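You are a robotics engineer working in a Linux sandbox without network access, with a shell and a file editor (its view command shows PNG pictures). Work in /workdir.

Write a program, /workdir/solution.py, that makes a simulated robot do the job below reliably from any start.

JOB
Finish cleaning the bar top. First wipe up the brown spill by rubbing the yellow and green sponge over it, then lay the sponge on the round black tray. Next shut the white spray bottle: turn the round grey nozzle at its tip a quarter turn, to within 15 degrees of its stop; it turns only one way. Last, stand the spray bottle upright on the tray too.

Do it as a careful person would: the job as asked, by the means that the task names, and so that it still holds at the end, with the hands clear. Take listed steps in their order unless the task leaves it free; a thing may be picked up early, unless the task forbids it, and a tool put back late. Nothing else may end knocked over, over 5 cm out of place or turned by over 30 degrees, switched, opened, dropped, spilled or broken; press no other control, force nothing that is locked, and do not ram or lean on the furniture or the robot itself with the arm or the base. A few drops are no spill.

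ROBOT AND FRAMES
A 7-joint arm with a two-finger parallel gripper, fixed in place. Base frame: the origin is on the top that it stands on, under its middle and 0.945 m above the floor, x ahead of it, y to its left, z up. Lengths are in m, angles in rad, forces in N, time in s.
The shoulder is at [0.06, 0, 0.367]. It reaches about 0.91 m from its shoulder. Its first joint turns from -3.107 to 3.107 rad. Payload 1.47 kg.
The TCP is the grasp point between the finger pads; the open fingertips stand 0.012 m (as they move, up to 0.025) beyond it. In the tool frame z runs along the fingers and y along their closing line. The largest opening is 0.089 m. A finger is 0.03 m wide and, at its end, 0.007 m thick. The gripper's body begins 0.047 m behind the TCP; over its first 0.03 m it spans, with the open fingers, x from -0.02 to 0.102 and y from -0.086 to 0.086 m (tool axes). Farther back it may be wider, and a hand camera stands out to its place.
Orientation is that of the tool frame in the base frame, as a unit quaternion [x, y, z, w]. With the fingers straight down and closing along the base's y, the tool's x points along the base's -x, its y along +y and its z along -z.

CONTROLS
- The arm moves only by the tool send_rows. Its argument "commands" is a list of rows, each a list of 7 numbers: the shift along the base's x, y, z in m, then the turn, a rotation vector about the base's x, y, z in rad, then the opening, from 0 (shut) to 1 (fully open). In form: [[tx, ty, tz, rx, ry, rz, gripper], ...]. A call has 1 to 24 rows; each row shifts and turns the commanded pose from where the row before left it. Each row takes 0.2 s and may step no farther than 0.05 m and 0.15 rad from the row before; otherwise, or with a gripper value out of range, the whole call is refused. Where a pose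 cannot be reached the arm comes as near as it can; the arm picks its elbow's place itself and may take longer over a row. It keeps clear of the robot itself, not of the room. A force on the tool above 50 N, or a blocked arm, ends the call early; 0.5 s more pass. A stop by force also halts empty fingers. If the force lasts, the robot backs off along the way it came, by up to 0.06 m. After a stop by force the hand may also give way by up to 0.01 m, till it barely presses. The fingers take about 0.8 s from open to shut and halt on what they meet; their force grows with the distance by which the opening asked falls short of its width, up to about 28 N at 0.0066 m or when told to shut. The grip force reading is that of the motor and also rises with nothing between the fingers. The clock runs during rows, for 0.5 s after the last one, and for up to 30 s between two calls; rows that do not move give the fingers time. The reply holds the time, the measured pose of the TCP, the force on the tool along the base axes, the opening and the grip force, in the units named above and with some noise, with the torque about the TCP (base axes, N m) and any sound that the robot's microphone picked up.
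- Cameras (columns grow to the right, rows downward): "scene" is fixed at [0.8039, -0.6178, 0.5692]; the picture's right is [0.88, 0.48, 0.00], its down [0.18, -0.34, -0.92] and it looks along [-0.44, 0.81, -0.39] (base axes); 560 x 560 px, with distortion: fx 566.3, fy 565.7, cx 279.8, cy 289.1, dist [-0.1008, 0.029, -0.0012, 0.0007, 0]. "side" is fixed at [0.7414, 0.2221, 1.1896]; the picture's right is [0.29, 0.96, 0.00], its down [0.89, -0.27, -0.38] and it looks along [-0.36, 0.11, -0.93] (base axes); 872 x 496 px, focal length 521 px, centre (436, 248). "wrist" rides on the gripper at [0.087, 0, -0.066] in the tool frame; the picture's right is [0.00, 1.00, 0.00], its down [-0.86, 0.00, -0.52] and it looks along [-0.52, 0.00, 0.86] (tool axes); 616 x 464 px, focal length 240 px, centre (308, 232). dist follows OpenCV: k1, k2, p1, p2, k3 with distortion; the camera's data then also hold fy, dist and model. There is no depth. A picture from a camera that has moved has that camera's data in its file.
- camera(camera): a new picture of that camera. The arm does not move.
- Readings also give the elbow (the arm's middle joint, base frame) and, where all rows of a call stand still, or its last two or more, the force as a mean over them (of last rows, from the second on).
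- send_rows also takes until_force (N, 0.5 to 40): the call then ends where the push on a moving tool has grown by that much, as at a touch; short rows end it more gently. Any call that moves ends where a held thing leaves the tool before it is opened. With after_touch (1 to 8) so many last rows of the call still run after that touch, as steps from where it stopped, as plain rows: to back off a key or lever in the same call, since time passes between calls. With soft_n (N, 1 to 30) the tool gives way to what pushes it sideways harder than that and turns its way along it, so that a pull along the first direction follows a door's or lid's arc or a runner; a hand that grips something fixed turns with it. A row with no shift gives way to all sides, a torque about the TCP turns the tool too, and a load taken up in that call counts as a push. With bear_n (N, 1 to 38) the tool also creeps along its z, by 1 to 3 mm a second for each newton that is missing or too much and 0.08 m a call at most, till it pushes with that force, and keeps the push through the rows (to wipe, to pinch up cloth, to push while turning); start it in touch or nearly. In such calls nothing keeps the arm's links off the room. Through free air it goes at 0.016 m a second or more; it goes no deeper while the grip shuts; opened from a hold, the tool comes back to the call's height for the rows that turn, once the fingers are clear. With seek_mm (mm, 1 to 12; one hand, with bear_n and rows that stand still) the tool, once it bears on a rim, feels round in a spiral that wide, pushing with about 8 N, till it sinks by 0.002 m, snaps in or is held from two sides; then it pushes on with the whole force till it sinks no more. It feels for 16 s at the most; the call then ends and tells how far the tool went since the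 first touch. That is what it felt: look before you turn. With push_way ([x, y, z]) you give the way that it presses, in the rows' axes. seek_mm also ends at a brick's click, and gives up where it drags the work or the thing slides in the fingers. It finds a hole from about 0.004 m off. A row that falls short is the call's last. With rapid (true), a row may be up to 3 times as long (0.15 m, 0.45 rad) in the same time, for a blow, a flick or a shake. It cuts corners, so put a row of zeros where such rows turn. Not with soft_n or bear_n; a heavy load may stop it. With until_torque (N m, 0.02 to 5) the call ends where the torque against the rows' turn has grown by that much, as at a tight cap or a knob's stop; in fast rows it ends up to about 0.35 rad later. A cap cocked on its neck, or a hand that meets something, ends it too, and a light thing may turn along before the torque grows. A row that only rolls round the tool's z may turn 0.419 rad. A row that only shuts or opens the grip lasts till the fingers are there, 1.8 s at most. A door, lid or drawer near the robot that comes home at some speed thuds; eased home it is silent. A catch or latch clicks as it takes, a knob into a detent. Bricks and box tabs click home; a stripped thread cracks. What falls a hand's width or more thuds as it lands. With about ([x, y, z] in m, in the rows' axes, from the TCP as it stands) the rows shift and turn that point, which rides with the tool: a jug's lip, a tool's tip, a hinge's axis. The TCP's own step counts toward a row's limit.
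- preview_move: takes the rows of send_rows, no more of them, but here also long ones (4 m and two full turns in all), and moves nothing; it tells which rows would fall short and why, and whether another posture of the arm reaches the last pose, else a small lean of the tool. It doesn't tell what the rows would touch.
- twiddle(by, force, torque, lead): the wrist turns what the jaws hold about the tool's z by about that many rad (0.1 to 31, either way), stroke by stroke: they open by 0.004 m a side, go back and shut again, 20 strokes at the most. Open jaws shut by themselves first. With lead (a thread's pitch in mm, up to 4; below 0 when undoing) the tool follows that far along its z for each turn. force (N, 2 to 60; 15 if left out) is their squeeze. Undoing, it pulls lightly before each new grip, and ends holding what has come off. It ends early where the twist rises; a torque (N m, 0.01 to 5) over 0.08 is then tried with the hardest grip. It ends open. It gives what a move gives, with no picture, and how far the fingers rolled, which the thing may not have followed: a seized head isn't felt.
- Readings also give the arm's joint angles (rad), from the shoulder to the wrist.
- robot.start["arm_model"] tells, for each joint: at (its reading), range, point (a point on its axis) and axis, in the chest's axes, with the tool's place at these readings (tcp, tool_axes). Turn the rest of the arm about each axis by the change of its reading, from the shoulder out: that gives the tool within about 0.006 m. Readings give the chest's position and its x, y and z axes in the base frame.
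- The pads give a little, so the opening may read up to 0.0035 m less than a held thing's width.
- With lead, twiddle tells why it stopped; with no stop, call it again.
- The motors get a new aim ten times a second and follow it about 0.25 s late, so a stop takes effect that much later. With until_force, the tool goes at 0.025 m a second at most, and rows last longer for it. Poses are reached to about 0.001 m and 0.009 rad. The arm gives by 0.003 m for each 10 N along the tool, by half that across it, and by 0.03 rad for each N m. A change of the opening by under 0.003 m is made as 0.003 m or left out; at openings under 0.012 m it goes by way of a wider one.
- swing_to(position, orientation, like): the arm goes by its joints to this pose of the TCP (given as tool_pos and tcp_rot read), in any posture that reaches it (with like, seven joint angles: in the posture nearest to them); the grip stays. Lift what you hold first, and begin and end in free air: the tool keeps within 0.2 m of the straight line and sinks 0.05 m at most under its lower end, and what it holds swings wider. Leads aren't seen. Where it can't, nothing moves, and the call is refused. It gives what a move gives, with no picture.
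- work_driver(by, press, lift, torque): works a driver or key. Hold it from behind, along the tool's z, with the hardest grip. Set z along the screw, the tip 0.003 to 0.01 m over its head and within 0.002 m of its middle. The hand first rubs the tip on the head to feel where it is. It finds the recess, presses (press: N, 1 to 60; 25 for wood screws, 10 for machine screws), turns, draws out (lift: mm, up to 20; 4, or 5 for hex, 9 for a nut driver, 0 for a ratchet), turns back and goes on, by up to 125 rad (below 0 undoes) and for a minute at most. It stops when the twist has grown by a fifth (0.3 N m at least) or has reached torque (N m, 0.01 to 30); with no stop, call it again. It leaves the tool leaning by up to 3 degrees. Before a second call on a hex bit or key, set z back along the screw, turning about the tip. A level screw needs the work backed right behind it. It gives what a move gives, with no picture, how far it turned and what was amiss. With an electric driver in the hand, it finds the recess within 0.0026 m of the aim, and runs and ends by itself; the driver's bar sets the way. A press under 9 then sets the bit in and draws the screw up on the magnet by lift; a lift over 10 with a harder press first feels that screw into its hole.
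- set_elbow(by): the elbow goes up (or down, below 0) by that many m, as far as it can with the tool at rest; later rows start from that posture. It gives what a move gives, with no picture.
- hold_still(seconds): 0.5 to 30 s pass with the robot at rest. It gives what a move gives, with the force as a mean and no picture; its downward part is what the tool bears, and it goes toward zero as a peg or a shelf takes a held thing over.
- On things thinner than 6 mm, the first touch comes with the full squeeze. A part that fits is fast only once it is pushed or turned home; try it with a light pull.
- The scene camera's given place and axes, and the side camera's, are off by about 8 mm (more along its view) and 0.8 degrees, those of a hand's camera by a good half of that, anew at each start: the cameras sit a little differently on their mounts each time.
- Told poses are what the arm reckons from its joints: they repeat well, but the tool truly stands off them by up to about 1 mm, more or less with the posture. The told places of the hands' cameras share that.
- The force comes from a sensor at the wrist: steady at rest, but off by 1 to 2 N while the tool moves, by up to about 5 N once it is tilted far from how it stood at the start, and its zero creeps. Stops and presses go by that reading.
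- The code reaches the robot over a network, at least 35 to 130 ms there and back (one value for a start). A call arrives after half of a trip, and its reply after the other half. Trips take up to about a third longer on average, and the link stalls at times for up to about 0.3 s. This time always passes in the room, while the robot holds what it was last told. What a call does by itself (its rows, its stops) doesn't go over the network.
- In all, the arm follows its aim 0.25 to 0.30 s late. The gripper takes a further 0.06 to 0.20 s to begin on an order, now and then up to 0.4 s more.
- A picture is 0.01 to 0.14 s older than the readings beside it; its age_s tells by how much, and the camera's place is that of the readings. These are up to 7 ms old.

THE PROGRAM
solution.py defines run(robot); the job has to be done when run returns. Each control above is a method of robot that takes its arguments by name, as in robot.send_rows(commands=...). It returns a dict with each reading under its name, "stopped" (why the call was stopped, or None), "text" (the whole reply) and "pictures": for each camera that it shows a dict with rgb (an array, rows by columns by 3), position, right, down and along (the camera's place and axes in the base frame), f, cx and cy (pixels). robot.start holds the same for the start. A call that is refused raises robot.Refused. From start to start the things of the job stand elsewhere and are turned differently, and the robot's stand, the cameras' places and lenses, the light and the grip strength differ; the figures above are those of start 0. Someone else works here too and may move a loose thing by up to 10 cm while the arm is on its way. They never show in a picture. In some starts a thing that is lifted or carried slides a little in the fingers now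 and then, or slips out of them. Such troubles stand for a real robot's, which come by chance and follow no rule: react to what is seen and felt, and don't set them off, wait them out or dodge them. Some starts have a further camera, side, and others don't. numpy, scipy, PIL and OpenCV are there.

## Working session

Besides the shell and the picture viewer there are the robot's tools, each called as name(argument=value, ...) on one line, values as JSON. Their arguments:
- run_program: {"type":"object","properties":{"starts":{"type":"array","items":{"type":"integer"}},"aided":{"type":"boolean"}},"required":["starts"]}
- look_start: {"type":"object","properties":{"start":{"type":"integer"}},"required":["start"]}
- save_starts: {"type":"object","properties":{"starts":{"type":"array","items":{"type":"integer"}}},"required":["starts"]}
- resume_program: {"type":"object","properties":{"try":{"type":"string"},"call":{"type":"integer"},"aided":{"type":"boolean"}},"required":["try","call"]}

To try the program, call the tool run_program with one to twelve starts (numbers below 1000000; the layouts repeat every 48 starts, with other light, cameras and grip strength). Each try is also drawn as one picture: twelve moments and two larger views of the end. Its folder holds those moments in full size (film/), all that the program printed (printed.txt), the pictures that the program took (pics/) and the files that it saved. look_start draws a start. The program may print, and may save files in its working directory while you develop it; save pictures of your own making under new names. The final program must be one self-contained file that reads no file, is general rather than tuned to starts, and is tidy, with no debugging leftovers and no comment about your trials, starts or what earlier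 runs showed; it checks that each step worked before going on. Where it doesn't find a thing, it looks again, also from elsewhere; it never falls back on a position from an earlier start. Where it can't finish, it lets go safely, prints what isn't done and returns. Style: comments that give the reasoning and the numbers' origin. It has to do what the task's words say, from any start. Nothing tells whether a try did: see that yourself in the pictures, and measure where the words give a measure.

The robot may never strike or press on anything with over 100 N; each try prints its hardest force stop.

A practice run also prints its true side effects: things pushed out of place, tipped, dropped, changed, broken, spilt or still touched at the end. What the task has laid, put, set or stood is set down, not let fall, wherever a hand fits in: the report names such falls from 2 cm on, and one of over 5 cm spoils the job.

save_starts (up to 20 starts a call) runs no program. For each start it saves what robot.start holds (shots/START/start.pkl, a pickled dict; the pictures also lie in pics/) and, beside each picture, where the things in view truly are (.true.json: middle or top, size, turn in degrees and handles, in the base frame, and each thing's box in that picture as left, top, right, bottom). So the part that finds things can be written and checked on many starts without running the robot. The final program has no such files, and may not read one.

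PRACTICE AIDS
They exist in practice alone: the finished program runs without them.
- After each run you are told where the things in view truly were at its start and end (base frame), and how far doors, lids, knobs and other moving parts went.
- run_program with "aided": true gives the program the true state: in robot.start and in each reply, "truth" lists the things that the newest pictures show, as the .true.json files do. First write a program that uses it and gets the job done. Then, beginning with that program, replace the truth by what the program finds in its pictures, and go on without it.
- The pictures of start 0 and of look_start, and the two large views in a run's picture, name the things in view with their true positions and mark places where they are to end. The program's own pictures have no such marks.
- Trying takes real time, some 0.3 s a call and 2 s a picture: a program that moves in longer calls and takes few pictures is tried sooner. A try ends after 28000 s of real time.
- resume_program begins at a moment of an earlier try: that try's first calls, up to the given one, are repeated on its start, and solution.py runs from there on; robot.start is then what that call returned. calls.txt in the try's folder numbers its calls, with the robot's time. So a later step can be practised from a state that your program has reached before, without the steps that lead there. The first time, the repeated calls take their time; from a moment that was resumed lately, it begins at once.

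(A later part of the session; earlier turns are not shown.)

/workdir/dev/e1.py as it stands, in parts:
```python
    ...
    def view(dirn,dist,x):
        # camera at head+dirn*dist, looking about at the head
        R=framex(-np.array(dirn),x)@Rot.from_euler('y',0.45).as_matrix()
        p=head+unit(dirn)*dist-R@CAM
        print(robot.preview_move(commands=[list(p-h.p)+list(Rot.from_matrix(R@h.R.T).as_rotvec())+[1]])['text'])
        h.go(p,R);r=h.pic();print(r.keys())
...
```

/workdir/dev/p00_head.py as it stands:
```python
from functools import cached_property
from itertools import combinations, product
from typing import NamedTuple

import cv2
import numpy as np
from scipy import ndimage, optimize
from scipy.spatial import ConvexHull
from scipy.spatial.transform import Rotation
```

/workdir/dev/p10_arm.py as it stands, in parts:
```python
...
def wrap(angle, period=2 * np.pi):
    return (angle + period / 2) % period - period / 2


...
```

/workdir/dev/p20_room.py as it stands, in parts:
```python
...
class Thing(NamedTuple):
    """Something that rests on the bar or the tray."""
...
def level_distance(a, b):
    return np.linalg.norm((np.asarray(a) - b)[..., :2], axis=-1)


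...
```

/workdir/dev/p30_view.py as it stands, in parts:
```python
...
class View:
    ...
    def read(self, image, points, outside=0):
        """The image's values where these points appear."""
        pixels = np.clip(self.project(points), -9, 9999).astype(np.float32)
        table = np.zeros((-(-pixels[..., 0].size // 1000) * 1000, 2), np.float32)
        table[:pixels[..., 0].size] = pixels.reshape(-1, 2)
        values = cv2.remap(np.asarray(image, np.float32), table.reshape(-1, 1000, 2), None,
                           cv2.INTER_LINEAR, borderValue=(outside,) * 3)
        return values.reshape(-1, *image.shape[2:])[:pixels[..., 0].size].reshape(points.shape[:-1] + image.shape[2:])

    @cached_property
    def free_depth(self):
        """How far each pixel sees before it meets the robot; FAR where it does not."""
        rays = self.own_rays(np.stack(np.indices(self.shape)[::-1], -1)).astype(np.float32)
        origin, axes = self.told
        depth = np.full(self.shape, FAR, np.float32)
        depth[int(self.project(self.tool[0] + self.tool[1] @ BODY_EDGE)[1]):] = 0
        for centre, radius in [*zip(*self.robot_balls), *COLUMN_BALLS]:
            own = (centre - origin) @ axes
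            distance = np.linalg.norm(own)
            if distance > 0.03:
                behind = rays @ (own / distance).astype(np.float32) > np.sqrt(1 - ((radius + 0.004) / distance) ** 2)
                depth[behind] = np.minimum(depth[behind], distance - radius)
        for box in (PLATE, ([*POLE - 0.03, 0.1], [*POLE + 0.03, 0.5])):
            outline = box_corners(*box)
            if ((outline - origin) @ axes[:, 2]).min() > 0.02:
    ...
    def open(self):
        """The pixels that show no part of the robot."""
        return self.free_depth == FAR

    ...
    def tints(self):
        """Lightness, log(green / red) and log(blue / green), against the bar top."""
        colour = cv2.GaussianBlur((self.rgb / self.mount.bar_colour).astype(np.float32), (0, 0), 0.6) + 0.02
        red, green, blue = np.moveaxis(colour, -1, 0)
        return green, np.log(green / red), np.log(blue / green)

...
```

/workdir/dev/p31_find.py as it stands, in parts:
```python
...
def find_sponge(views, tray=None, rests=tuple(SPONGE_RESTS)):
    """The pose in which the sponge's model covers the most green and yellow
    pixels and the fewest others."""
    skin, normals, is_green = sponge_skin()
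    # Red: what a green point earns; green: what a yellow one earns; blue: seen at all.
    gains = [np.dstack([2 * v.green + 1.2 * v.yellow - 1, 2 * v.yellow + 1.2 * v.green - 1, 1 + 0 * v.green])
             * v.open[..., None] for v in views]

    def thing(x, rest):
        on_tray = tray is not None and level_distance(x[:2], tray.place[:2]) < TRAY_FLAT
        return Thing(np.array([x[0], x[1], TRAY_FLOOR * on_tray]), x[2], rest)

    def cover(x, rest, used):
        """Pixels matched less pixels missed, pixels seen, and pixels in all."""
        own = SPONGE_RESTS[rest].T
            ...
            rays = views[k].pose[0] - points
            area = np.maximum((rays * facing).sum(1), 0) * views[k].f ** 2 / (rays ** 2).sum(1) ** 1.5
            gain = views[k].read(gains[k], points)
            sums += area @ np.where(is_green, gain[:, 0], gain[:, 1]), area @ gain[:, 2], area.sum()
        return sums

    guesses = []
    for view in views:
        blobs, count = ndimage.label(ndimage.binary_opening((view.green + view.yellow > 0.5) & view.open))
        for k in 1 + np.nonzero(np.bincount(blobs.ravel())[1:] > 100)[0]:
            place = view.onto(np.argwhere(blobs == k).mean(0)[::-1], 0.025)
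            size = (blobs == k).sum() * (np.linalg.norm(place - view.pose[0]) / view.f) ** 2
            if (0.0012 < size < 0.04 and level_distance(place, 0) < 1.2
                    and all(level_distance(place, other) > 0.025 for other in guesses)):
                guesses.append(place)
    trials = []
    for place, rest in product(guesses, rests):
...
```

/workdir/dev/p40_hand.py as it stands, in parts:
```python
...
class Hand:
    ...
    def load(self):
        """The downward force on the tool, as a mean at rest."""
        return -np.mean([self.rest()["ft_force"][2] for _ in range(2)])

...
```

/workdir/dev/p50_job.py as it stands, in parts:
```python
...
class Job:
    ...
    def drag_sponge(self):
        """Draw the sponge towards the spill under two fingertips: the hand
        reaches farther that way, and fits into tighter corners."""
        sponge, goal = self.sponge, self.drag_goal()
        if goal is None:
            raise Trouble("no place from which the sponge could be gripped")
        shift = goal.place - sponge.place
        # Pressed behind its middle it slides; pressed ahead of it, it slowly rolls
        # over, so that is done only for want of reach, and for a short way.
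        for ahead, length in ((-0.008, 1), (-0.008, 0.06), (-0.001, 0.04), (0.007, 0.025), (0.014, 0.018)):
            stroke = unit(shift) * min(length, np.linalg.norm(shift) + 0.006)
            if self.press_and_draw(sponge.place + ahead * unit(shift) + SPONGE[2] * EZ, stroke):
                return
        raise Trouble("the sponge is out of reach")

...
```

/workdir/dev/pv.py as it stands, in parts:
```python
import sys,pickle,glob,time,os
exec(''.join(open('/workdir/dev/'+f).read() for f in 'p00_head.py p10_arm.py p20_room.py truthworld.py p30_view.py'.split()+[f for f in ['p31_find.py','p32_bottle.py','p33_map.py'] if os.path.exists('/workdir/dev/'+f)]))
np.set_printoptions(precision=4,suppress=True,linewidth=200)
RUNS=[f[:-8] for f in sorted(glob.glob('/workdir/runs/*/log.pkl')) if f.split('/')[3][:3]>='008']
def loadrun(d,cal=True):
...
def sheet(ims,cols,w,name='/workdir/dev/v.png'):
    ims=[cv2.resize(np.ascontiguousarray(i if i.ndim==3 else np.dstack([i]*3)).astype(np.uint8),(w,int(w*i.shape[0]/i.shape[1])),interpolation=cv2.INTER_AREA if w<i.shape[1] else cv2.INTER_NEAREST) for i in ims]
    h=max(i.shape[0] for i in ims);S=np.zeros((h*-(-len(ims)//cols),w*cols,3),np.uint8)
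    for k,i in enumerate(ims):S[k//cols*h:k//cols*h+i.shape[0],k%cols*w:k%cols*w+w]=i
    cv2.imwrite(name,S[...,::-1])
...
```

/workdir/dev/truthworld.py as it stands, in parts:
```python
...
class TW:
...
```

```bash
cd /workdir/dev; cat > c23.py <<'E'
from pv import *
ims=[]
for s in (2,55,56,57,67,70):
    A,M,V=loadrun(s)
    for v in V:
        if 'press_and_draw' in v.who:
            ims.append(v.rgb.copy());cv2.putText(ims[-1],str(s),(10,30),0,1,(255,0,0),2)
print(len(ims));sheet(ims[:20],5,360)
E
OMP_NUM_THREADS=1 python c23.py; cat stub.py; cat /workdir/runs/009_start57/printed.txt | cut -c1-220 | head -150
```

```text
18
import pickle,time
np.set_printoptions(precision=3,suppress=True,linewidth=200)
TRUTH={};LOG=[];SP=[0]
class Mount:
    def calibrate(s,v):return True
class View:
    def __init__(s,*a):pass
def find_tray(v,near=None):return Thing(np.array(TRUTH['round tray']['centre'])*[1,1,0])
def find_bottle(v):w=TW(TRUTH);return Thing(w.b,w.by)
def fit_bottle(v,g):
    b=find_bottle(v);return b if level_distance(b.place,g.place)<.02 else None
def find_sponge(v):w=TW(TRUTH);return Thing(w.s,w.sy)
def find_spill(v,near=None):
    if near is not None:return None
    return TW(TRUTH).spill+.056*heading(np.arange(20)*np.pi/10)
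def nozzle_angle(v,b):return np.radians(TRUTH['spray bottle nozzle']['now'])
def map_bar(v,room,sp,spill):
    w=TW(TRUTH);P=np.stack(np.indices(Room.GRID_SHAPE),-1)*Room.GRID_STEP+Room.GRID_LOW
    return None,np.stack([w.clutter(p) for p in P])
1 sweep<survey send_rows t 1.4 [0.1708, -0.4859, 0.5195] F [-0.3, 0.0, -0.6] gap 0.0887 0.1   
2 sweep<survey swing_to t 3.0 [0.1295, -0.3132, 0.5813] F [-0.1, 0.2, -0.4] gap 0.0887 0.0 dq 0.00  
4 sweep<survey PIC 0
5 sweep<survey swing_to t 5.5 [0.2292, -0.2153, 0.5462] F [-0.1, 0.3, -0.3] gap 0.0887 0.0 dq 0.02  
6 sweep<survey swing_to t 7.4 [0.3298, -0.1469, 0.5564] F [-0.3, -0.1, -0.1] gap 0.0887 0.0 dq 0.01  
8 sweep<survey PIC 1
9 sweep<survey swing_to t 10.9 [0.3673, 0.0869, 0.5671] F [-0.4, 0.2, 0.0] gap 0.0887 0.0 dq 0.01  
10 sweep<survey swing_to t 11.9 [0.3615, 0.1107, 0.5815] F [-0.2, -0.3, -0.2] gap 0.0887 0.1 dq 0.01  
12 sweep<survey PIC 2
13 sweep<survey swing_to t 14.1 [0.3766, 0.0895, 0.5827] F [-0.1, 0.0, -0.1] gap 0.0887 0.0 dq 0.01  
14 sweep<survey swing_to t 15.2 [0.3689, 0.1011, 0.576] F [0.0, 0.3, 0.0] gap 0.0887 0.0 dq 0.01  
15 sweep<survey swing_to t 17.1 [0.3295, 0.1476, 0.5563] F [-0.1, -0.3, 0.1] gap 0.0887 0.1 dq 0.00  
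17 sweep<survey PIC 3
18 sweep<survey swing_to t 20.7 [0.3161, 0.1933, 0.5805] F [0.0, -0.1, 0.2] gap 0.0887 0.2 dq 0.07  
20 sweep<survey PIC 4
21 sweep<survey swing_to t 23.6 [0.3669, 0.347, 0.5816] F [-0.2, 0.0, 0.2] gap 0.0887 0.2 dq 0.01  
22 sweep<survey swing_to t 25.1 [0.4134, 0.4939, 0.5384] F [-0.3, 0.1, 0.0] gap 0.0887 0.0 dq 0.08  
24 sweep<survey PIC 5
25 sweep<survey swing_to t 28.9 [0.6199, 0.2389, 0.5454] F [-0.4, 0.0, -0.2] gap 0.0887 0.1 dq 0.03  
27 sweep<survey PIC 6
28 sweep<survey swing_to t 32.0 [0.6663, -0.0, 0.5378] F [-0.2, 0.2, -0.3] gap 0.0887 0.0 dq 0.06  
30 sweep<survey PIC 7
31 sweep<survey swing_to t 35.0 [0.62, -0.2379, 0.5455] F [0.5, -0.6, 0.2] gap 0.0887 0.1 dq 0.01  
33 sweep<survey PIC 8
34 sweep<survey swing_to t 38.0 [0.4114, -0.4934, 0.5379] F [0.1, 0.3, -0.2] gap 0.0887 0.1 dq 0.01  
36 sweep<survey PIC 9
    plan plan_pickup 170 None 0.5s
    plan plan_pickup 170 None 0.6s
    plan plan_pickup 170 None 0.4s
    plan plan_pickup 170 (161, 0.035, array([-0.858,  0.086, -0.056,  2.738,  0.318,  0.82 ,  0.187])) 2.3s
    plan plan_pickup 170 (161, 0.055, array([-0.87 ,  0.145, -0.061,  2.653,  0.305,  0.848,  0.187])) 2.8s
    plan press_and_draw 120 (119, 0.027, array([-1.831,  1.215,  1.18 ,  2.432, -0.811,  1.698, -2.306])) 0.3s
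37 press_and_draw<drag_sponge<take_sponge send_rows t 49.0 [0.4129, -0.494, 0.5381] F [-0.1, 0.3, 0.1] gap 0.0251 0.1   
38 press_and_draw<drag_sponge<take_sponge swing_to t 51.2 [0.2782, -0.3115, 0.1271] F [-0.2, 0.0, 0.3] gap 0.0251 0.0 dq 0.01  
39 press_and_draw<drag_sponge<take_sponge swing_to t 53.3 [0.1897, -0.0658, 0.1031] F [-0.3, 0.5, 0.4] gap 0.0251 0.1 dq 0.04  
41 see_sponge<press_and_draw<drag_sponge PIC 10
42 press_and_draw<drag_sponge<take_sponge send_rows t 55.4 [0.1904, -0.0652, 0.0701] F [-0.3, 0.5, 0.4] gap 0.0251 0.1   
43 press_and_draw<drag_sponge<take_sponge send_rows t 57.3 [0.1895, -0.0656, 0.0546] F [-0.5, 0.4, 2.3] gap 0.0251 0.0  stopped in row 6: the force on the tool changed by as much as was aske 
      TRUTH LOOSE sponge [0.182, -0.067, 0.016] -> [0.232, -0.163, 0.016] 
44 press_and_draw<drag_sponge<take_sponge send_rows t 60.2 [0.241, -0.1633, 0.0526] F [-1.3, 1.7, 3.3] gap 0.0251 0.0   
45 press_and_draw<drag_sponge<take_sponge send_rows t 61.4 [0.241, -0.1639, 0.1025] F [-0.7, 0.4, 0.4] gap 0.0251 0.1   
47 see_sponge<press_and_draw<drag_sponge PIC 11
    plan plan_pickup 170 (144, 0.055, array([-2.462,  0.978,  1.336,  2.583, -0.837,  1.137, -2.057])) 2.7s
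48 take_sponge<wipe send_rows t 67.1 [0.2412, -0.164, 0.1021] F [-0.7, 0.5, 0.3] gap 0.0887 0.1   
49 take_sponge<wipe swing_to t 68.3 [0.2345, -0.1677, 0.0954] F [-0.2, 0.2, 0.5] gap 0.0887 0.0 dq 0.03  
50 take_sponge<wipe swing_to t 69.5 [0.2332, -0.17, 0.1026] F [-0.6, 0.0, 0.2] gap 0.0887 0.0 dq 0.03  
52 see_sponge<take_sponge<wipe PIC 12
53 take_sponge<wipe send_rows t 71.7 [0.2342, -0.1704, 0.0767] F [-0.5, 0.2, 0.4] gap 0.0887 0.1   
54 take_sponge<wipe send_rows t 73.8 [0.2331, -0.1707, 0.0382] F [-0.6, 0.0, 0.6] gap 0.0887 0.0   
55 take_sponge<wipe send_rows t 75.4 [0.2336, -0.1713, 0.0398] F [-0.1, -0.5, 5.9] gap 0.0412 7.3   
      TRUTH moved sponge [0.232, -0.163, 0.016] -> [0.23, -0.161, 0.049] 
56 take_sponge<wipe send_rows t 76.8 [0.232, -0.1691, 0.078] F [-0.4, 0.3, 0.1] gap 0.0403 6.0   
    plan carry_sponge 17 (6, 0.055, array([-2.396,  0.969,  1.232,  2.578, -0.881,  1.065, -2.058])) 0.0s
      TRUTH moved sponge [0.23, -0.161, 0.049] -> [0.308, -0.289, 0.05] 
57 carry_sponge<wipe send_rows t 80.8 [0.302, -0.2953, 0.0786] F [-0.3, 0.0, -0.1] gap 0.0403 5.3   
      TRUTH moved sponge [0.308, -0.289, 0.05] -> [0.308, -0.287, 0.026] 
58 wipe send_rows t 81.8 [0.3022, -0.2938, 0.0553] F [-0.3, 0.0, 0.1] gap 0.0403 5.9   
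      TRUTH moved sponge [0.308, -0.287, 0.026] -> [0.307, -0.288, 0.017] 
59 wipe send_rows t 83.5 [0.3017, -0.2949, 0.0448] F [-0.4, -0.3, 2.1] gap 0.0409 6.0  stopped in row 5: the force on the tool changed by as much as was aske 
      TRUTH moved sponge [0.307, -0.288, 0.017] -> [0.284, -0.32, 0.016] 
60 wipe send_rows t 88.9 [0.2767, -0.3278, 0.0392] F [1.9, 1.1, 5.8] gap 0.0412 7.4   
      TRUTH moved sponge [0.284, -0.32, 0.016] -> [0.28, -0.325, 0.016] 
61 wipe send_rows t 94.2 [0.2752, -0.3304, 0.0392] F [-2.1, -2.1, 6.1] gap 0.0412 7.9   
      TRUTH moved sponge [0.28, -0.325, 0.016] -> [0.311, -0.291, 0.016] 
62 wipe send_rows t 99.6 [0.3033, -0.297, 0.039] F [1.8, -0.8, 6.2] gap 0.0412 7.5   
      TRUTH moved sponge [0.311, -0.291, 0.016] -> [0.307, -0.288, 0.049] 
63 wipe send_rows t 101.0 [0.3018, -0.2942, 0.0784] F [-0.5, 0.1, -0.5] gap 0.0403 5.7   
    plan spill_left 6 (0, 0.055, array([-2.288,  0.92 ,  1.068,  2.368, -0.595,  0.677, -1.648])) 0.0s
      TRUTH moved sponge [0.307, -0.288, 0.049] -> [0.217, -0.393, 0.071] 
64 spill_left<wipe send_rows t 103.2 [0.2113, -0.4, 0.1001] F [-0.3, -0.3, -0.1] gap 0.0403 5.4   
66 spill_left<wipe PIC 13
    plan spill_left 6 (0, 0.055, array([-2.412,  0.97 ,  1.082,  2.073, -0.534,  0.988, -1.897])) 0.0s
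      TRUTH moved sponge [0.217, -0.393, 0.071] -> [0.309, -0.469, 0.07] 
67 spill_left<wipe send_rows t 106.1 [0.3038, -0.4752, 0.0987] F [-0.3, -0.4, -0.3] gap 0.0403 5.6   
69 spill_left<wipe PIC 14
    plan spill_left 6 (0, 0.055, array([-2.037,  1.119,  1.004,  1.655, -0.496,  1.091, -1.838])) 0.0s
    plan carry_sponge 25 (0, 0.036, array([-2.037,  1.119,  1.004,  1.655, -0.496,  1.091, -1.838])) 0.0s
      TRUTH moved sponge [0.31, -0.468, 0.07] -> [0.551, -0.083, 0.051] 
70 carry_sponge<lay_sponge send_rows t 112.7 [0.5455, -0.0894, 0.0796] F [-0.4, -0.3, -0.1] gap 0.0403 6.1   
      TRUTH moved sponge [0.551, -0.083, 0.051] -> [0.562, -0.066, 0.05] 
71 carry_sponge<lay_sponge send_rows t 113.5 [0.5559, -0.0722, 0.0794] F [-0.6, -0.2, -0.3] gap 0.0403 4.9   
73 see_tray<lay_sponge PIC 15
      TRUTH moved sponge [0.561, -0.065, 0.05] -> [0.561, -0.065, 0.03] 
74 lay_sponge send_rows t 115.7 [0.555, -0.0716, 0.0589] F [-0.1, -0.3, 0.1] gap 0.0403 5.6   
      TRUTH moved sponge [0.561, -0.065, 0.03] -> [0.561, -0.065, 0.022] 
75 lay_sponge send_rows t 117.7 [0.5557, -0.0719, 0.0495] F [-0.6, -0.2, 1.6] gap 0.0409 5.6  stopped in row 6: the force on the tool changed by as much as was aske 
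76 lay_sponge send_rows t 119.3 [0.5559, -0.0721, 0.0487] F [-0.2, -0.3, 0.4] gap 0.0797 0.1   
77 lay_sponge send_rows t 120.7 [0.5557, -0.071, 0.1192] F [-0.3, -0.1, 0.3] gap 0.0797 0.1   
79 see_sponge<lay_sponge PIC 16
80 study_bottle<shut_nozzle send_rows t 123.4 [0.5559, -0.0712, 0.1189] F [-0.5, -0.3, 0.1] gap 0.0415 0.0   
    plan look_from 360 (108, 0.055, array([-2.036,  1.176,  1.259,  1.802, -0.395,  0.258, -0.935])) 0.3s
81 look_from<study_bottle<shut_nozzle swing_to t 125.2 [0.4846, -0.5495, 0.2772] F [-0.7, -0.3, -0.1] gap 0.0415 0.1 dq 0.01  
83 look_from<study_bottle<shut_nozzle PIC 17
    plan look_from 360 (274, 0.055, array([-1.735,  0.681,  1.107,  1.622, -0.77 ,  0.66 , -1.434])) 0.3s
84 look_from<study_bottle<shut_nozzle swing_to t 128.0 [0.5211, -0.5212, 0.366] F [-0.2, 0.2, 0.0] gap 0.0415 0.0 dq 0.03  
86 look_from<study_bottle<shut_nozzle PIC 18
    plan turn_nozzle 70 None 0.0s
    plan turn_nozzle 100 (3, 0.055, array([-1.467,  1.053,  1.046,  1.051, -0.682,  0.941, -1.932])) 0.0s
87 turn_nozzle<shut_nozzle swing_to t 130.8 [0.552, -0.5901, 0.3156] F [-0.2, -0.2, 0.1] gap 0.0415 0.1 dq 0.05  
88 turn_nozzle<shut_nozzle send_rows t 131.5 [0.5514, -0.5901, 0.3163] F [-0.6, -0.2, -0.1] gap 0.0415 0.1   
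90 bottle_in_place<turn_nozzle<shut_nozzle PIC 19
91 turn_nozzle<shut_nozzle send_rows t 134.7 [0.5742, -0.5971, 0.273] F [0.3, 0.5, -0.5] gap 0.0415 0.1   
93 bottle_in_place<turn_nozzle<shut_nozzle PIC 20
94 turn_nozzle<shut_nozzle send_rows t 136.6 [0.5758, -0.5975, 0.2728] F [-0.2, 0.7, -0.3] gap 0.0415 0.1   
95 turn_nozzle<shut_nozzle send_rows t 138.0 [0.5753, -0.5977, 0.2733] F [-0.2, -0.7, 0.7] gap 0.0236 27.0   
96 turn_nozzle<shut_nozzle send_rows t 141.8 [0.5681, -0.5959, 0.2632] F [-0.8, 0.0, -0.5] gap 0.0236 26.9   
97 turn_nozzle<shut_nozzle send_rows t 143.2 [0.5681, -0.5958, 0.2631] F [-0.2, -0.1, -0.3] gap 0.0415 0.0   
98 turn_nozzle<shut_nozzle send_rows t 144.8 [0.5224, -0.58, 0.276] F [0.2, -0.2, 0.1] gap 0.0415 0.1   
    plan look_from 360 (18, 0.055, array([-2.135,  1.591,  1.372,  1.86 , -0.113,  0.124, -1.558])) 0.3s
99 look_from<study_bottle<shut_nozzle swing_to t 146.8 [0.4798, -0.5467, 0.2377] F [-0.2, -0.5, -0.1] gap 0.0415 0.1 dq 0.02  
101 look_from<study_bottle<shut_nozzle PIC 21
    plan look_from 360 (274, 0.055, array([-1.735,  0.681,  1.107,  1.622, -0.77 ,  0.66 , -1.434])) 0.3s
102 look_from<study_bottle<shut_nozzle swing_to t 149.5 [0.52, -0.5161, 0.2693] F [-0.4, 0.0, 0.4] gap 0.0415 0.1 dq 0.01  
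103 look_from<study_bottle<shut_nozzle swing_to t 150.8 [0.5211, -0.5211, 0.3663] F [-0.2, 0.1, 0.3] gap 0.0415 0.1 dq 0.02  
105 look_from<study_bottle<shut_nozzle PIC 22
    plan turn_nozzle 100 (3, 0.055, array([-1.471,  1.105,  1.126,  1.008, -0.766,  0.992, -1.932])) 0.1s
106 turn_nozzle<shut_nozzle swing_to t 153.7 [0.5525, -0.5918, 0.3165] F [-0.3, 0.0, -0.1] gap 0.0415 0.1 dq 0.02  
107 turn_nozzle<shut_nozzle send_rows t 154.5 [0.5524, -0.5918, 0.3154] F [-0.4, 0.2, 0.1] gap 0.0415 0.1   
109 bottle_in_place<turn_nozzle<shut_nozzle PIC 23
110 turn_nozzle<shut_nozzle send_rows t 157.6 [0.5761, -0.5992, 0.2727] F [-0.6, -0.2, 0.0] gap 0.0415 0.1   
112 bottle_in_place<turn_nozzle<shut_nozzle PIC 24
113 turn_nozzle<shut_nozzle send_rows t 159.6 [0.5764, -0.5988, 0.2729] F [-0.7, -0.1, 0.1] gap 0.0415 0.0   
114 turn_nozzle<shut_nozzle send_rows t 161.0 [0.5762, -0.5987, 0.2725] F [0.3, 0.9, -0.1] gap 0.0236 26.4   
115 turn_nozzle<shut_nozzle send_rows t 164.8 [0.5689, -0.5978, 0.2633] F [0.3, -0.8, -0.2] gap 0.0236 26.5   
116 turn_nozzle<shut_nozzle send_rows t 166.2 [0.5689, -0.5969, 0.2636] F [-0.1, -0.1, -0.1] gap 0.0415 0.1   
117 turn_nozzle<shut_nozzle send_rows t 168.0 [0.5223, -0.5829, 0.2763] F [-0.1, -0.3, -0.1] gap 0.0415 0.0   
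    plan look_from 360 (18, 0.055, array([-2.129,  1.594,  1.375,  1.833, -0.117,  0.163, -1.558])) 0.3s
118 look_from<study_bottle<shut_nozzle swing_to t 170.1 [0.4804, -0.5495, 0.2374] F [-0.4, -0.2, -0.1] gap 0.0415 0.1 dq 0.03  
120 look_from<study_bottle<shut_nozzle PIC 25
    plan look_from 360 (274, 0.055, array([-1.761,  0.728,  1.16 ,  1.606, -0.824,  0.691, -1.434])) 0.3s
121 look_from<study_bottle<shut_nozzle swing_to t 172.8 [0.5196, -0.5188, 0.2744] F [-0.5, -0.2, -0.2] gap 0.0415 0.0 dq 0.02  
122 look_from<study_bottle<shut_nozzle swing_to t 174.1 [0.5208, -0.5239, 0.3655] F [0.0, 0.4, 0.1] gap 0.0415 0.0 dq 0.05  
124 look_from<study_bottle<shut_nozzle PIC 26
    plan stand_bottle 336 (322, 0.043, array([-1.83 ,  1.617,  1.347,  1.261, -0.045,  0.774, -1.683])) 2.0s
125 stand_bottle send_rows t 178.7 [0.5214, -0.5235, 0.3661] F [-0.2, -0.1, -0.2] gap 0.0515 0.0   
126 stand_bottle swing_to t 180.3 [0.5174, -0.5414, 0.2173] F [-0.5, -0.2, -0.1] gap 0.0515 0.2 dq 0.03  
127 stand_bottle swing_to t 181.2 [0.5189, -0.5429, 0.206] F [-0.3, -0.6, 0.2] gap 0.0515 0.0 dq 0.02  
128 stand_bottle swing_to t 182.2 [0.5254, -0.5596, 0.207] F [-0.5, -0.3, -0.4] gap 0.0515 0.0 dq 0.05  
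130 bottle_in_place<stand_bottle PIC 27
131 stand_bottle send_rows t 185.7 [0.5918, -0.5445, 0.1922] F [-0.9, -0.2, 0.1] gap 0.0515 0.0   
134 stand_bottle send_rows t 189.2 [0.5908, -0.5464, 0.1935] F [-0.3, -3.1, 1.4] gap 0.0316 26.8   
      TRUTH moved spray bottle [0.602, -0.547, 0.136] -> [0.603, -0.542, 0.174] 1
135 stand_bottle send_rows t 190.8 [0.5924, -0.5427, 0.2328] F [-0.3, -0.3, -7.9] gap 0.0313 26.8   
      TRUTH moved spray bottle [0.604, -0.542, 0.174] -> [0.62, -0.196, 0.176] 1
138 stand_bottle send_rows t 198.2 [0.6087, -0.197, 0.2346] F [-0.2, -0.4, -8.0] gap 0.0313 26.9   
140 see_tray<stand_bottle PIC 28
      TRUTH moved spray bottle [0.62, -0.197, 0.176] -> [0.62, -0.195, 0.151] 1
141 stand_bottle send_rows t 200.8 [0.6089, -0.1954, 0.21] F [-0.7, 0.1, -7.8] gap 0.0313 27.0   
      TRUTH moved spray bottle [0.62, -0.195, 0.151] -> [0.62, -0.195, 0.139] 0
142 stand_bottle send_rows t 203.2 [0.6095, -0.1956, 0.1979] F [-0.1, -0.3, -4.3] gap 0.0313 26.5  stopped in row 10: the force on the tool changed by as much as was ask 
```

View /workdir/dev/v.png

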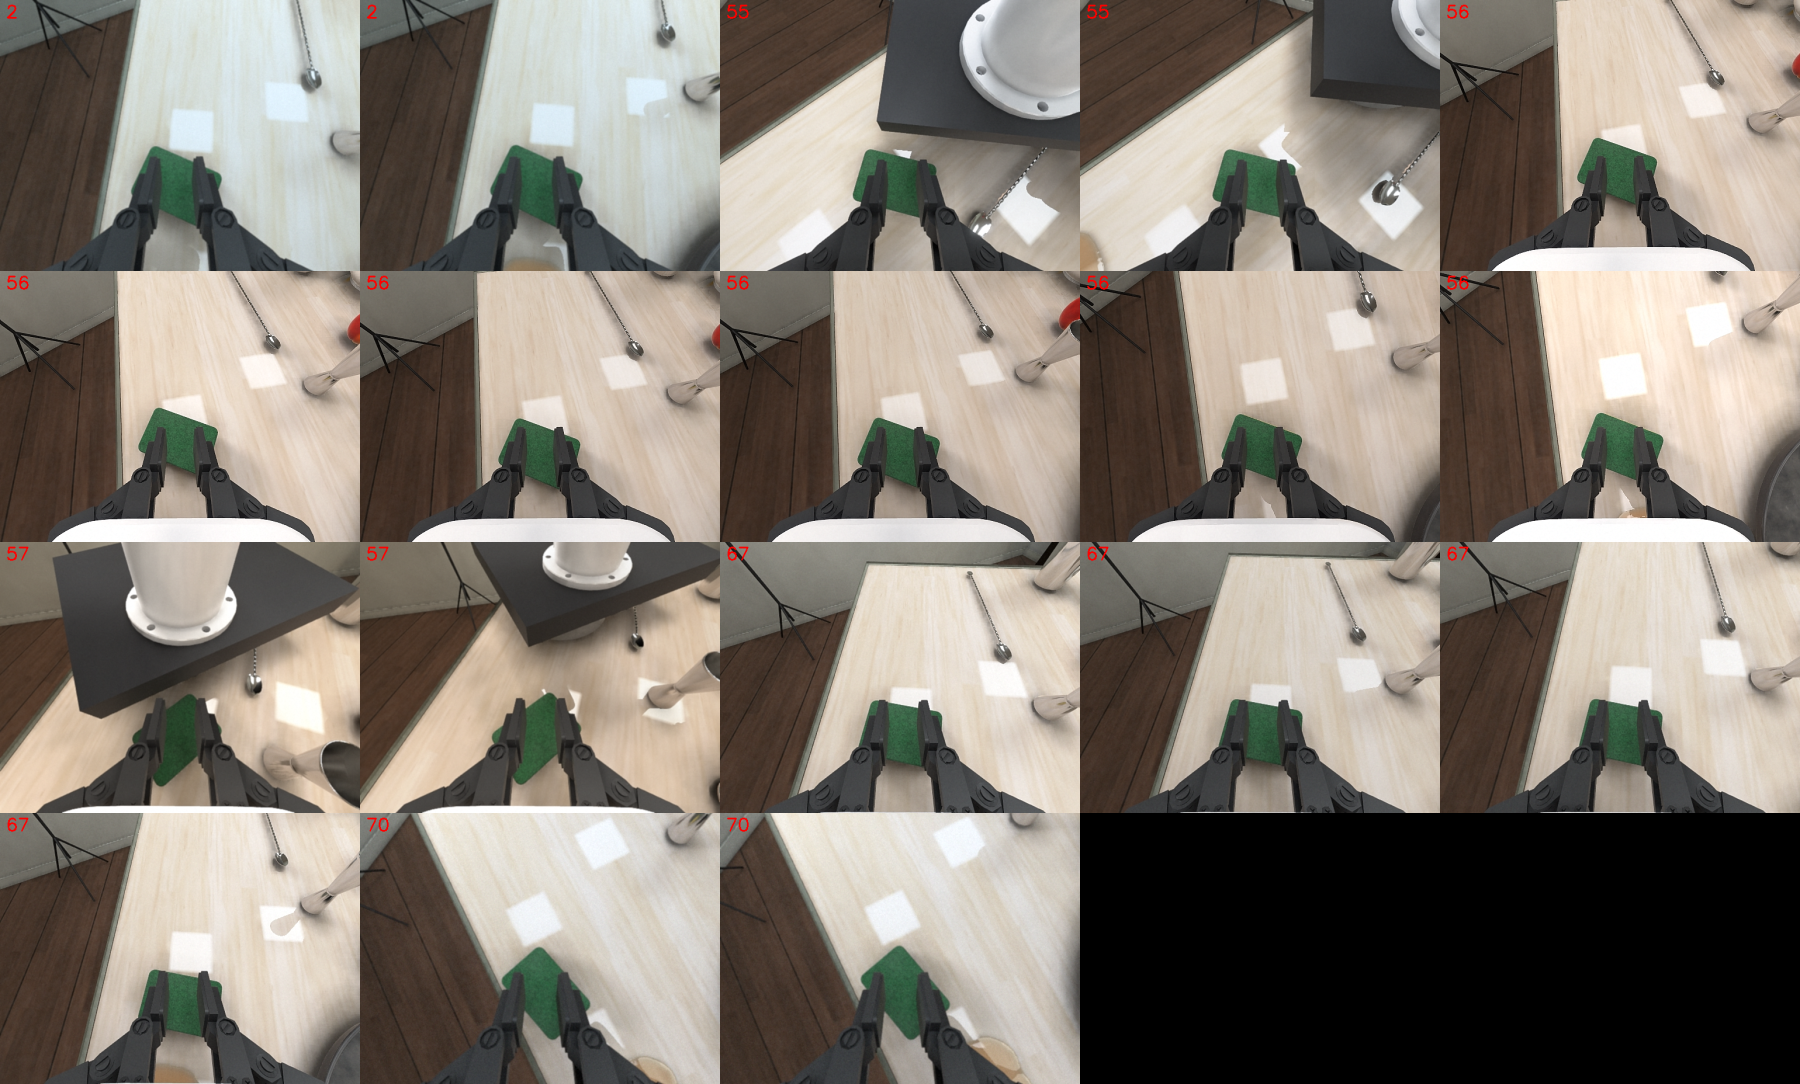

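```bash
cd /workdir/dev; python - <<'E'
import re
s=open('p30_view.py').read()
s=s.replace('''    @cached_property
    def edge_layers(self):''','''    @cached_property
    def past_fingers(self):
        """The open pixels, and those round the black fingers that are pale or coloured."""
        by_fingers = (self.free_depth > 0) & (self.free_depth < 0.13)
        return self.open | by_fingers & ((self.tints[0] > 0.65) | (self.green + self.yellow > 0.5))

    @cached_property
    def edge_layers(self):''')
open('p30_view.py','w').write(s)
s=open('p31_find.py').read()
s=s.replace("* v.open[..., None] for v in views]","* v.past_fingers[..., None] for v in views]")
s=s.replace("ndimage.binary_opening((view.green + view.yellow > 0.5) & view.open))","ndimage.binary_opening((view.green + view.yellow > 0.5) & view.past_fingers))")
open('p31_find.py','w').write(s)
E
cat > c24.py <<'E'
from pv import *
for d in RUNS[int(sys.argv[1])::2]:
    A,M,V=loadrun(d);W=TW(V[9].T);tr=Thing(W.o);o=[d[-7:]]
    for v in V:
        W=TW(v.T)
        if 'see_sponge' in v.who:
            t=time.time();s=find_sponge([v],tr);o.append('S(%s)'%(s and '%s %.0f %.0f %d'%(s.rest,*(s.place-W.s)[:2]*1e3,np.degrees(wrap(s.yaw-W.sy,np.pi)))))
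        if v.who.startswith('bottle_in_place<stand') and W.b[2]==0 and level_distance(W.b,W.o)>.15:
            z=v.tool[1][:,2];o.append('side %.0f dip %.0f'%(np.degrees(wrap(np.arctan2(-z[1],-z[0])-W.by)),np.degrees(-np.arcsin(z[2]))))
    print(*o,flush=True)
E
(OMP_NUM_THREADS=1 python c24.py 0 & OMP_NUM_THREADS=1 python c24.py 1; wait); python - <<'E'
import json,glob
T=json.load(open(glob.glob('/workdir/shots/0/**/*side*.true.json',recursive=True)[0]))
T=T if isinstance(T,list) else T.get('things',T)
for t in T:
    if 'bottle' in t['name'] or 'spill' in t['name']:print(t)
E
for d in /workdir/runs/00[89]*; do echo $d $(grep -A8 'bottle_in_place<stand_bottle PIC' $d/printed.txt | head -5 | grep -o 'F \[.*' | cut -c1-48 | tr '\n' '|'); done
```

```text
_start0 S(flat -0 -2 0) S(flat -1 1 0) side 120 dip -0
_start1 S(flat -1 4 0) S(flat -1 3 0) S(flat -1 1 0) S(flat -1 2 0) side -100 dip 12
_start2 S(flat 0 3 -2) S(flat 0 2 -1) S(flat -1 1 0) S(flat 0 3 -1) side -60 dip 12
_start3 S(flat -2 -0 0) S(flat 1 -1 0) side 120 dip -0
start52 S(flat 1 -1 0) S(flat 0 -2 0) side 120 dip 12
start53 S(flat 1 -2 0) S(flat 3 -1 0) side 120 dip 0
start55 S(flat -2 -0 -1) S(flat -2 -2 -1) S(flat 0 -1 0) S(flat 0 -3 0) side 100 dip 12
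start54 S(flat 1 -0 2) S(flat 2 -2 0) S(flat 2 -0 1) S(flat 1 -1 1) S(flat 1 -1 0) S(flat 2 0 0) side 60 dip 0
start57 S(flat -0 1 1) S(flat 0 -1 3) S(flat -0 1 0) S(flat 2 1 0) side 120 dip 12
start56 S(flat 2 3 0) S(flat 1 3 0) S(flat 1 3 -1) S(flat 2 2 0) S(flat 2 2 -2) S(flat 2 2 -1) S(flat 1 -2 0) S(flat -0 -3 0) side 120 dip -0
start64 S(flat 2 1 0) S(flat 0 1 0) side 80 dip 12
start61 S(flat 2 -1 2) S(flat 2 -1 2) S(flat 2 -1 0) S(flat 1 -2 0) side 100 dip 12
start70 S(flat 3 0 0) S(flat 2 1 0) S(flat -1 -2 0) S(flat 1 2 0) side 100 dip 12
start86 S(flat -1 2 0) S(flat -0 2 0) S(flat -0 0 0) S(flat 0 0 0) side 100 dip 12
start67 S(flat -1 1 -3) S(flat -1 0 -3) S(flat 0 3 -1) S(flat 0 2 -1) S(flat 1 -2 0) S(flat -0 3 0) side -120 dip 12
start83 S(flat 1 1 -1) S(flat 1 2 0) S(flat -1 0 0) S(flat 2 -0 0) side -60 dip 12
{'name': 'spray bottle nozzle', 'centre': [0.264, 0.327, 0.259], 'handles': [[0.265, 0.326, 0.259]], 'moves': 'turns', 'axis': [0.97, -0.23, 0.0], 'pivot': [0.272, 0.325, 0.259], 'now': 90.0, 'shut_open': [0.0, 90.0], 'box': [411, 188, 424, 196]}
{'name': 'spray bottle', 'centre': [0.312, 0.315, 0.135], 'size': [0.111, 0.058, 0.27], 'yaw': -13.0, 'tilt': 0, 'foot_top_z': [0.0, 0.27], 'box': [408, 195, 435, 282]}
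{'name': 'spray bottle trigger', 'centre': [0.276, 0.324, 0.225], 'handles': [[0.27, 0.325, 0.22]], 'moves': 'turns', 'axis': [-0.23, -0.97, 0.0], 'pivot': [0.281, 0.323, 0.248], 'now': -0.0, 'shut_open': [0.0, 20.0]}
/workdir/runs/008_start0 F [0.7, -1.3, -0.2] gap 0.0517 0.1 |F [-1.0, -0.9, 1.4] gap 0.0316 28.0 |F [0.9, -1.2, -8.3] gap 0.0309 28.1 |
/workdir/runs/008_start1 F [0.5, 0.0, 0.2] gap 0.0515 0.1 |F [-2.0, -0.8, 2.5] gap 0.032 20.2 |F [-0.4, -0.3, -7.9] gap 0.031 20.1 |
/workdir/runs/008_start2 F [-0.2, 0.3, -0.4] gap 0.052 0.0 |F [-1.6, 0.0, 0.8] gap 0.0328 28.0 |F [-0.2, 0.3, -8.6] gap 0.0312 28.1 |
/workdir/runs/008_start3 F [-1.3, 1.7, 4.4] gap 0.0515 0.0 |F [-3.3, 2.9, 5.3] gap 0.032 28.2 |F [-1.8, 2.0, -3.6] gap 0.0314 27.7 |
/workdir/runs/009_start52 F [0.2, -0.2, -1.2] gap 0.0521 0.1 |F [-2.9, 0.2, 2.2] gap 0.0313 27.4 |F [-0.4, -0.9, -8.6] gap 0.0313 27.7 |
/workdir/runs/009_start53 F [-0.9, -0.5, -0.2] gap 0.052 0.1 |F [0.4, -1.9, 2.2] gap 0.0312 28.0 |F [-0.5, 0.0, -8.3] gap 0.0308 27.9 |
/workdir/runs/009_start54 F [1.1, 3.7, 3.4] gap 0.0521 0.0 |F [-0.2, 3.9, 3.9] gap 0.0316 28.5 |F [1.2, 3.2, -4.8] gap 0.0308 27.8 |
/workdir/runs/009_start55 F [1.2, 0.8, -0.7] gap 0.0524 0.0 |F [-0.5, 1.0, 2.0] gap 0.032 21.9 |F [1.3, 0.5, -8.3] gap 0.0311 21.3 |
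/workdir/runs/009_start56 F [0.2, -0.4, -0.2] gap 0.0519 0.0 |F [-0.3, 0.7, 0.0] gap 0.0317 28.2 |F [0.1, -0.3, -7.7] gap 0.0308 28.1 |
/workdir/runs/009_start57 F [-0.9, -0.2, 0.1] gap 0.0515 0.0 |F [-0.3, -3.1, 1.4] gap 0.0316 26.8 |F [-0.3, -0.3, -7.9] gap 0.0313 26.8 |
/workdir/runs/009_start61 F [0.2, -0.2, 0.4] gap 0.0519 0.0 |F [0.5, 2.1, 2.7] gap 0.0327 27.7 |F [0.4, 0.0, -7.7] gap 0.0309 27.6 |
/workdir/runs/009_start64 F [-0.4, 0.7, 0.5] gap 0.0517 0.1 |F [-1.1, 2.4, 3.1] gap 0.0329 28.3 |F [-0.7, 0.4, -7.4] gap 0.0308 28.2 |
/workdir/runs/009_start67 F [1.2, 0.6, -0.6] gap 0.0514 0.1 |F [0.4, 3.7, 2.8] gap 0.0311 28.0 |F [0.8, 0.6, -9.2] gap 0.0311 27.9 |
/workdir/runs/009_start70 F [-1.7, 1.6, 0.9] gap 0.0515 0.0 |F [-3.7, 1.5, 3.7] gap 0.0325 28.2 |F [-1.8, 1.5, -6.7] gap 0.0307 28.0 |
/workdir/runs/009_start83 F [0.1, 1.0, 1.3] gap 0.0522 0.1 |F [-0.4, 3.3, 2.6] gap 0.0318 27.9 |F [0.1, 1.2, -6.9] gap 0.0311 27.8 |
/workdir/runs/009_start86 F [-0.7, 0.2, -0.4] gap 0.0515 0.1 |F [-1.8, 0.4, 0.5] gap 0.0323 27.2 |F [-0.3, 0.0, -8.4] gap 0.0307 27.7 |
```

```bash
cd /workdir/dev; cat > c23.py <<'E'
from pv import *
ims=[]
for s in (0,52,57,67,55,83):
    A,M,V=loadrun(s,False)
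    for v in V:
        if 'see_tray<stand' in v.who:
            ims.append(v.rgb[130:440,150:470].copy());cv2.putText(ims[-1],str(s),(10,30),0,1,(255,0,0),2)
            print(s,[ (w.T.get('spray bottle trigger') or {}).get('now') for w in V[-3:]])
print(len(ims));sheet(ims[:20],3,600)
E
OMP_NUM_THREADS=1 python c23.py; ls /workdir/runs/009_start57 /workdir/runs/009_start57/film
```

```text
0 [-0.0, -0.0, -0.0]
52 [-0.0, -0.0, -0.0]
57 [-0.0, -0.0, -0.0]
67 [-0.0, -0.0, -0.0]
55 [-0.0, -0.0, -0.0]
83 [-0.0, -0.0, -0.0]
6
/workdir/runs/009_start57:
calls.txt
film
film.png
log.pkl
mount.npy
pics
printed.txt
solution.py

/workdir/runs/009_start57/film:
00_0s.png
01_17s.png
02_29s.png
03_54s.png
04_67s.png
05_89s.png
06_100s.png
07_119s.png
08_135s.png
09_158s.png
10_175s.png
11_208s.png
```

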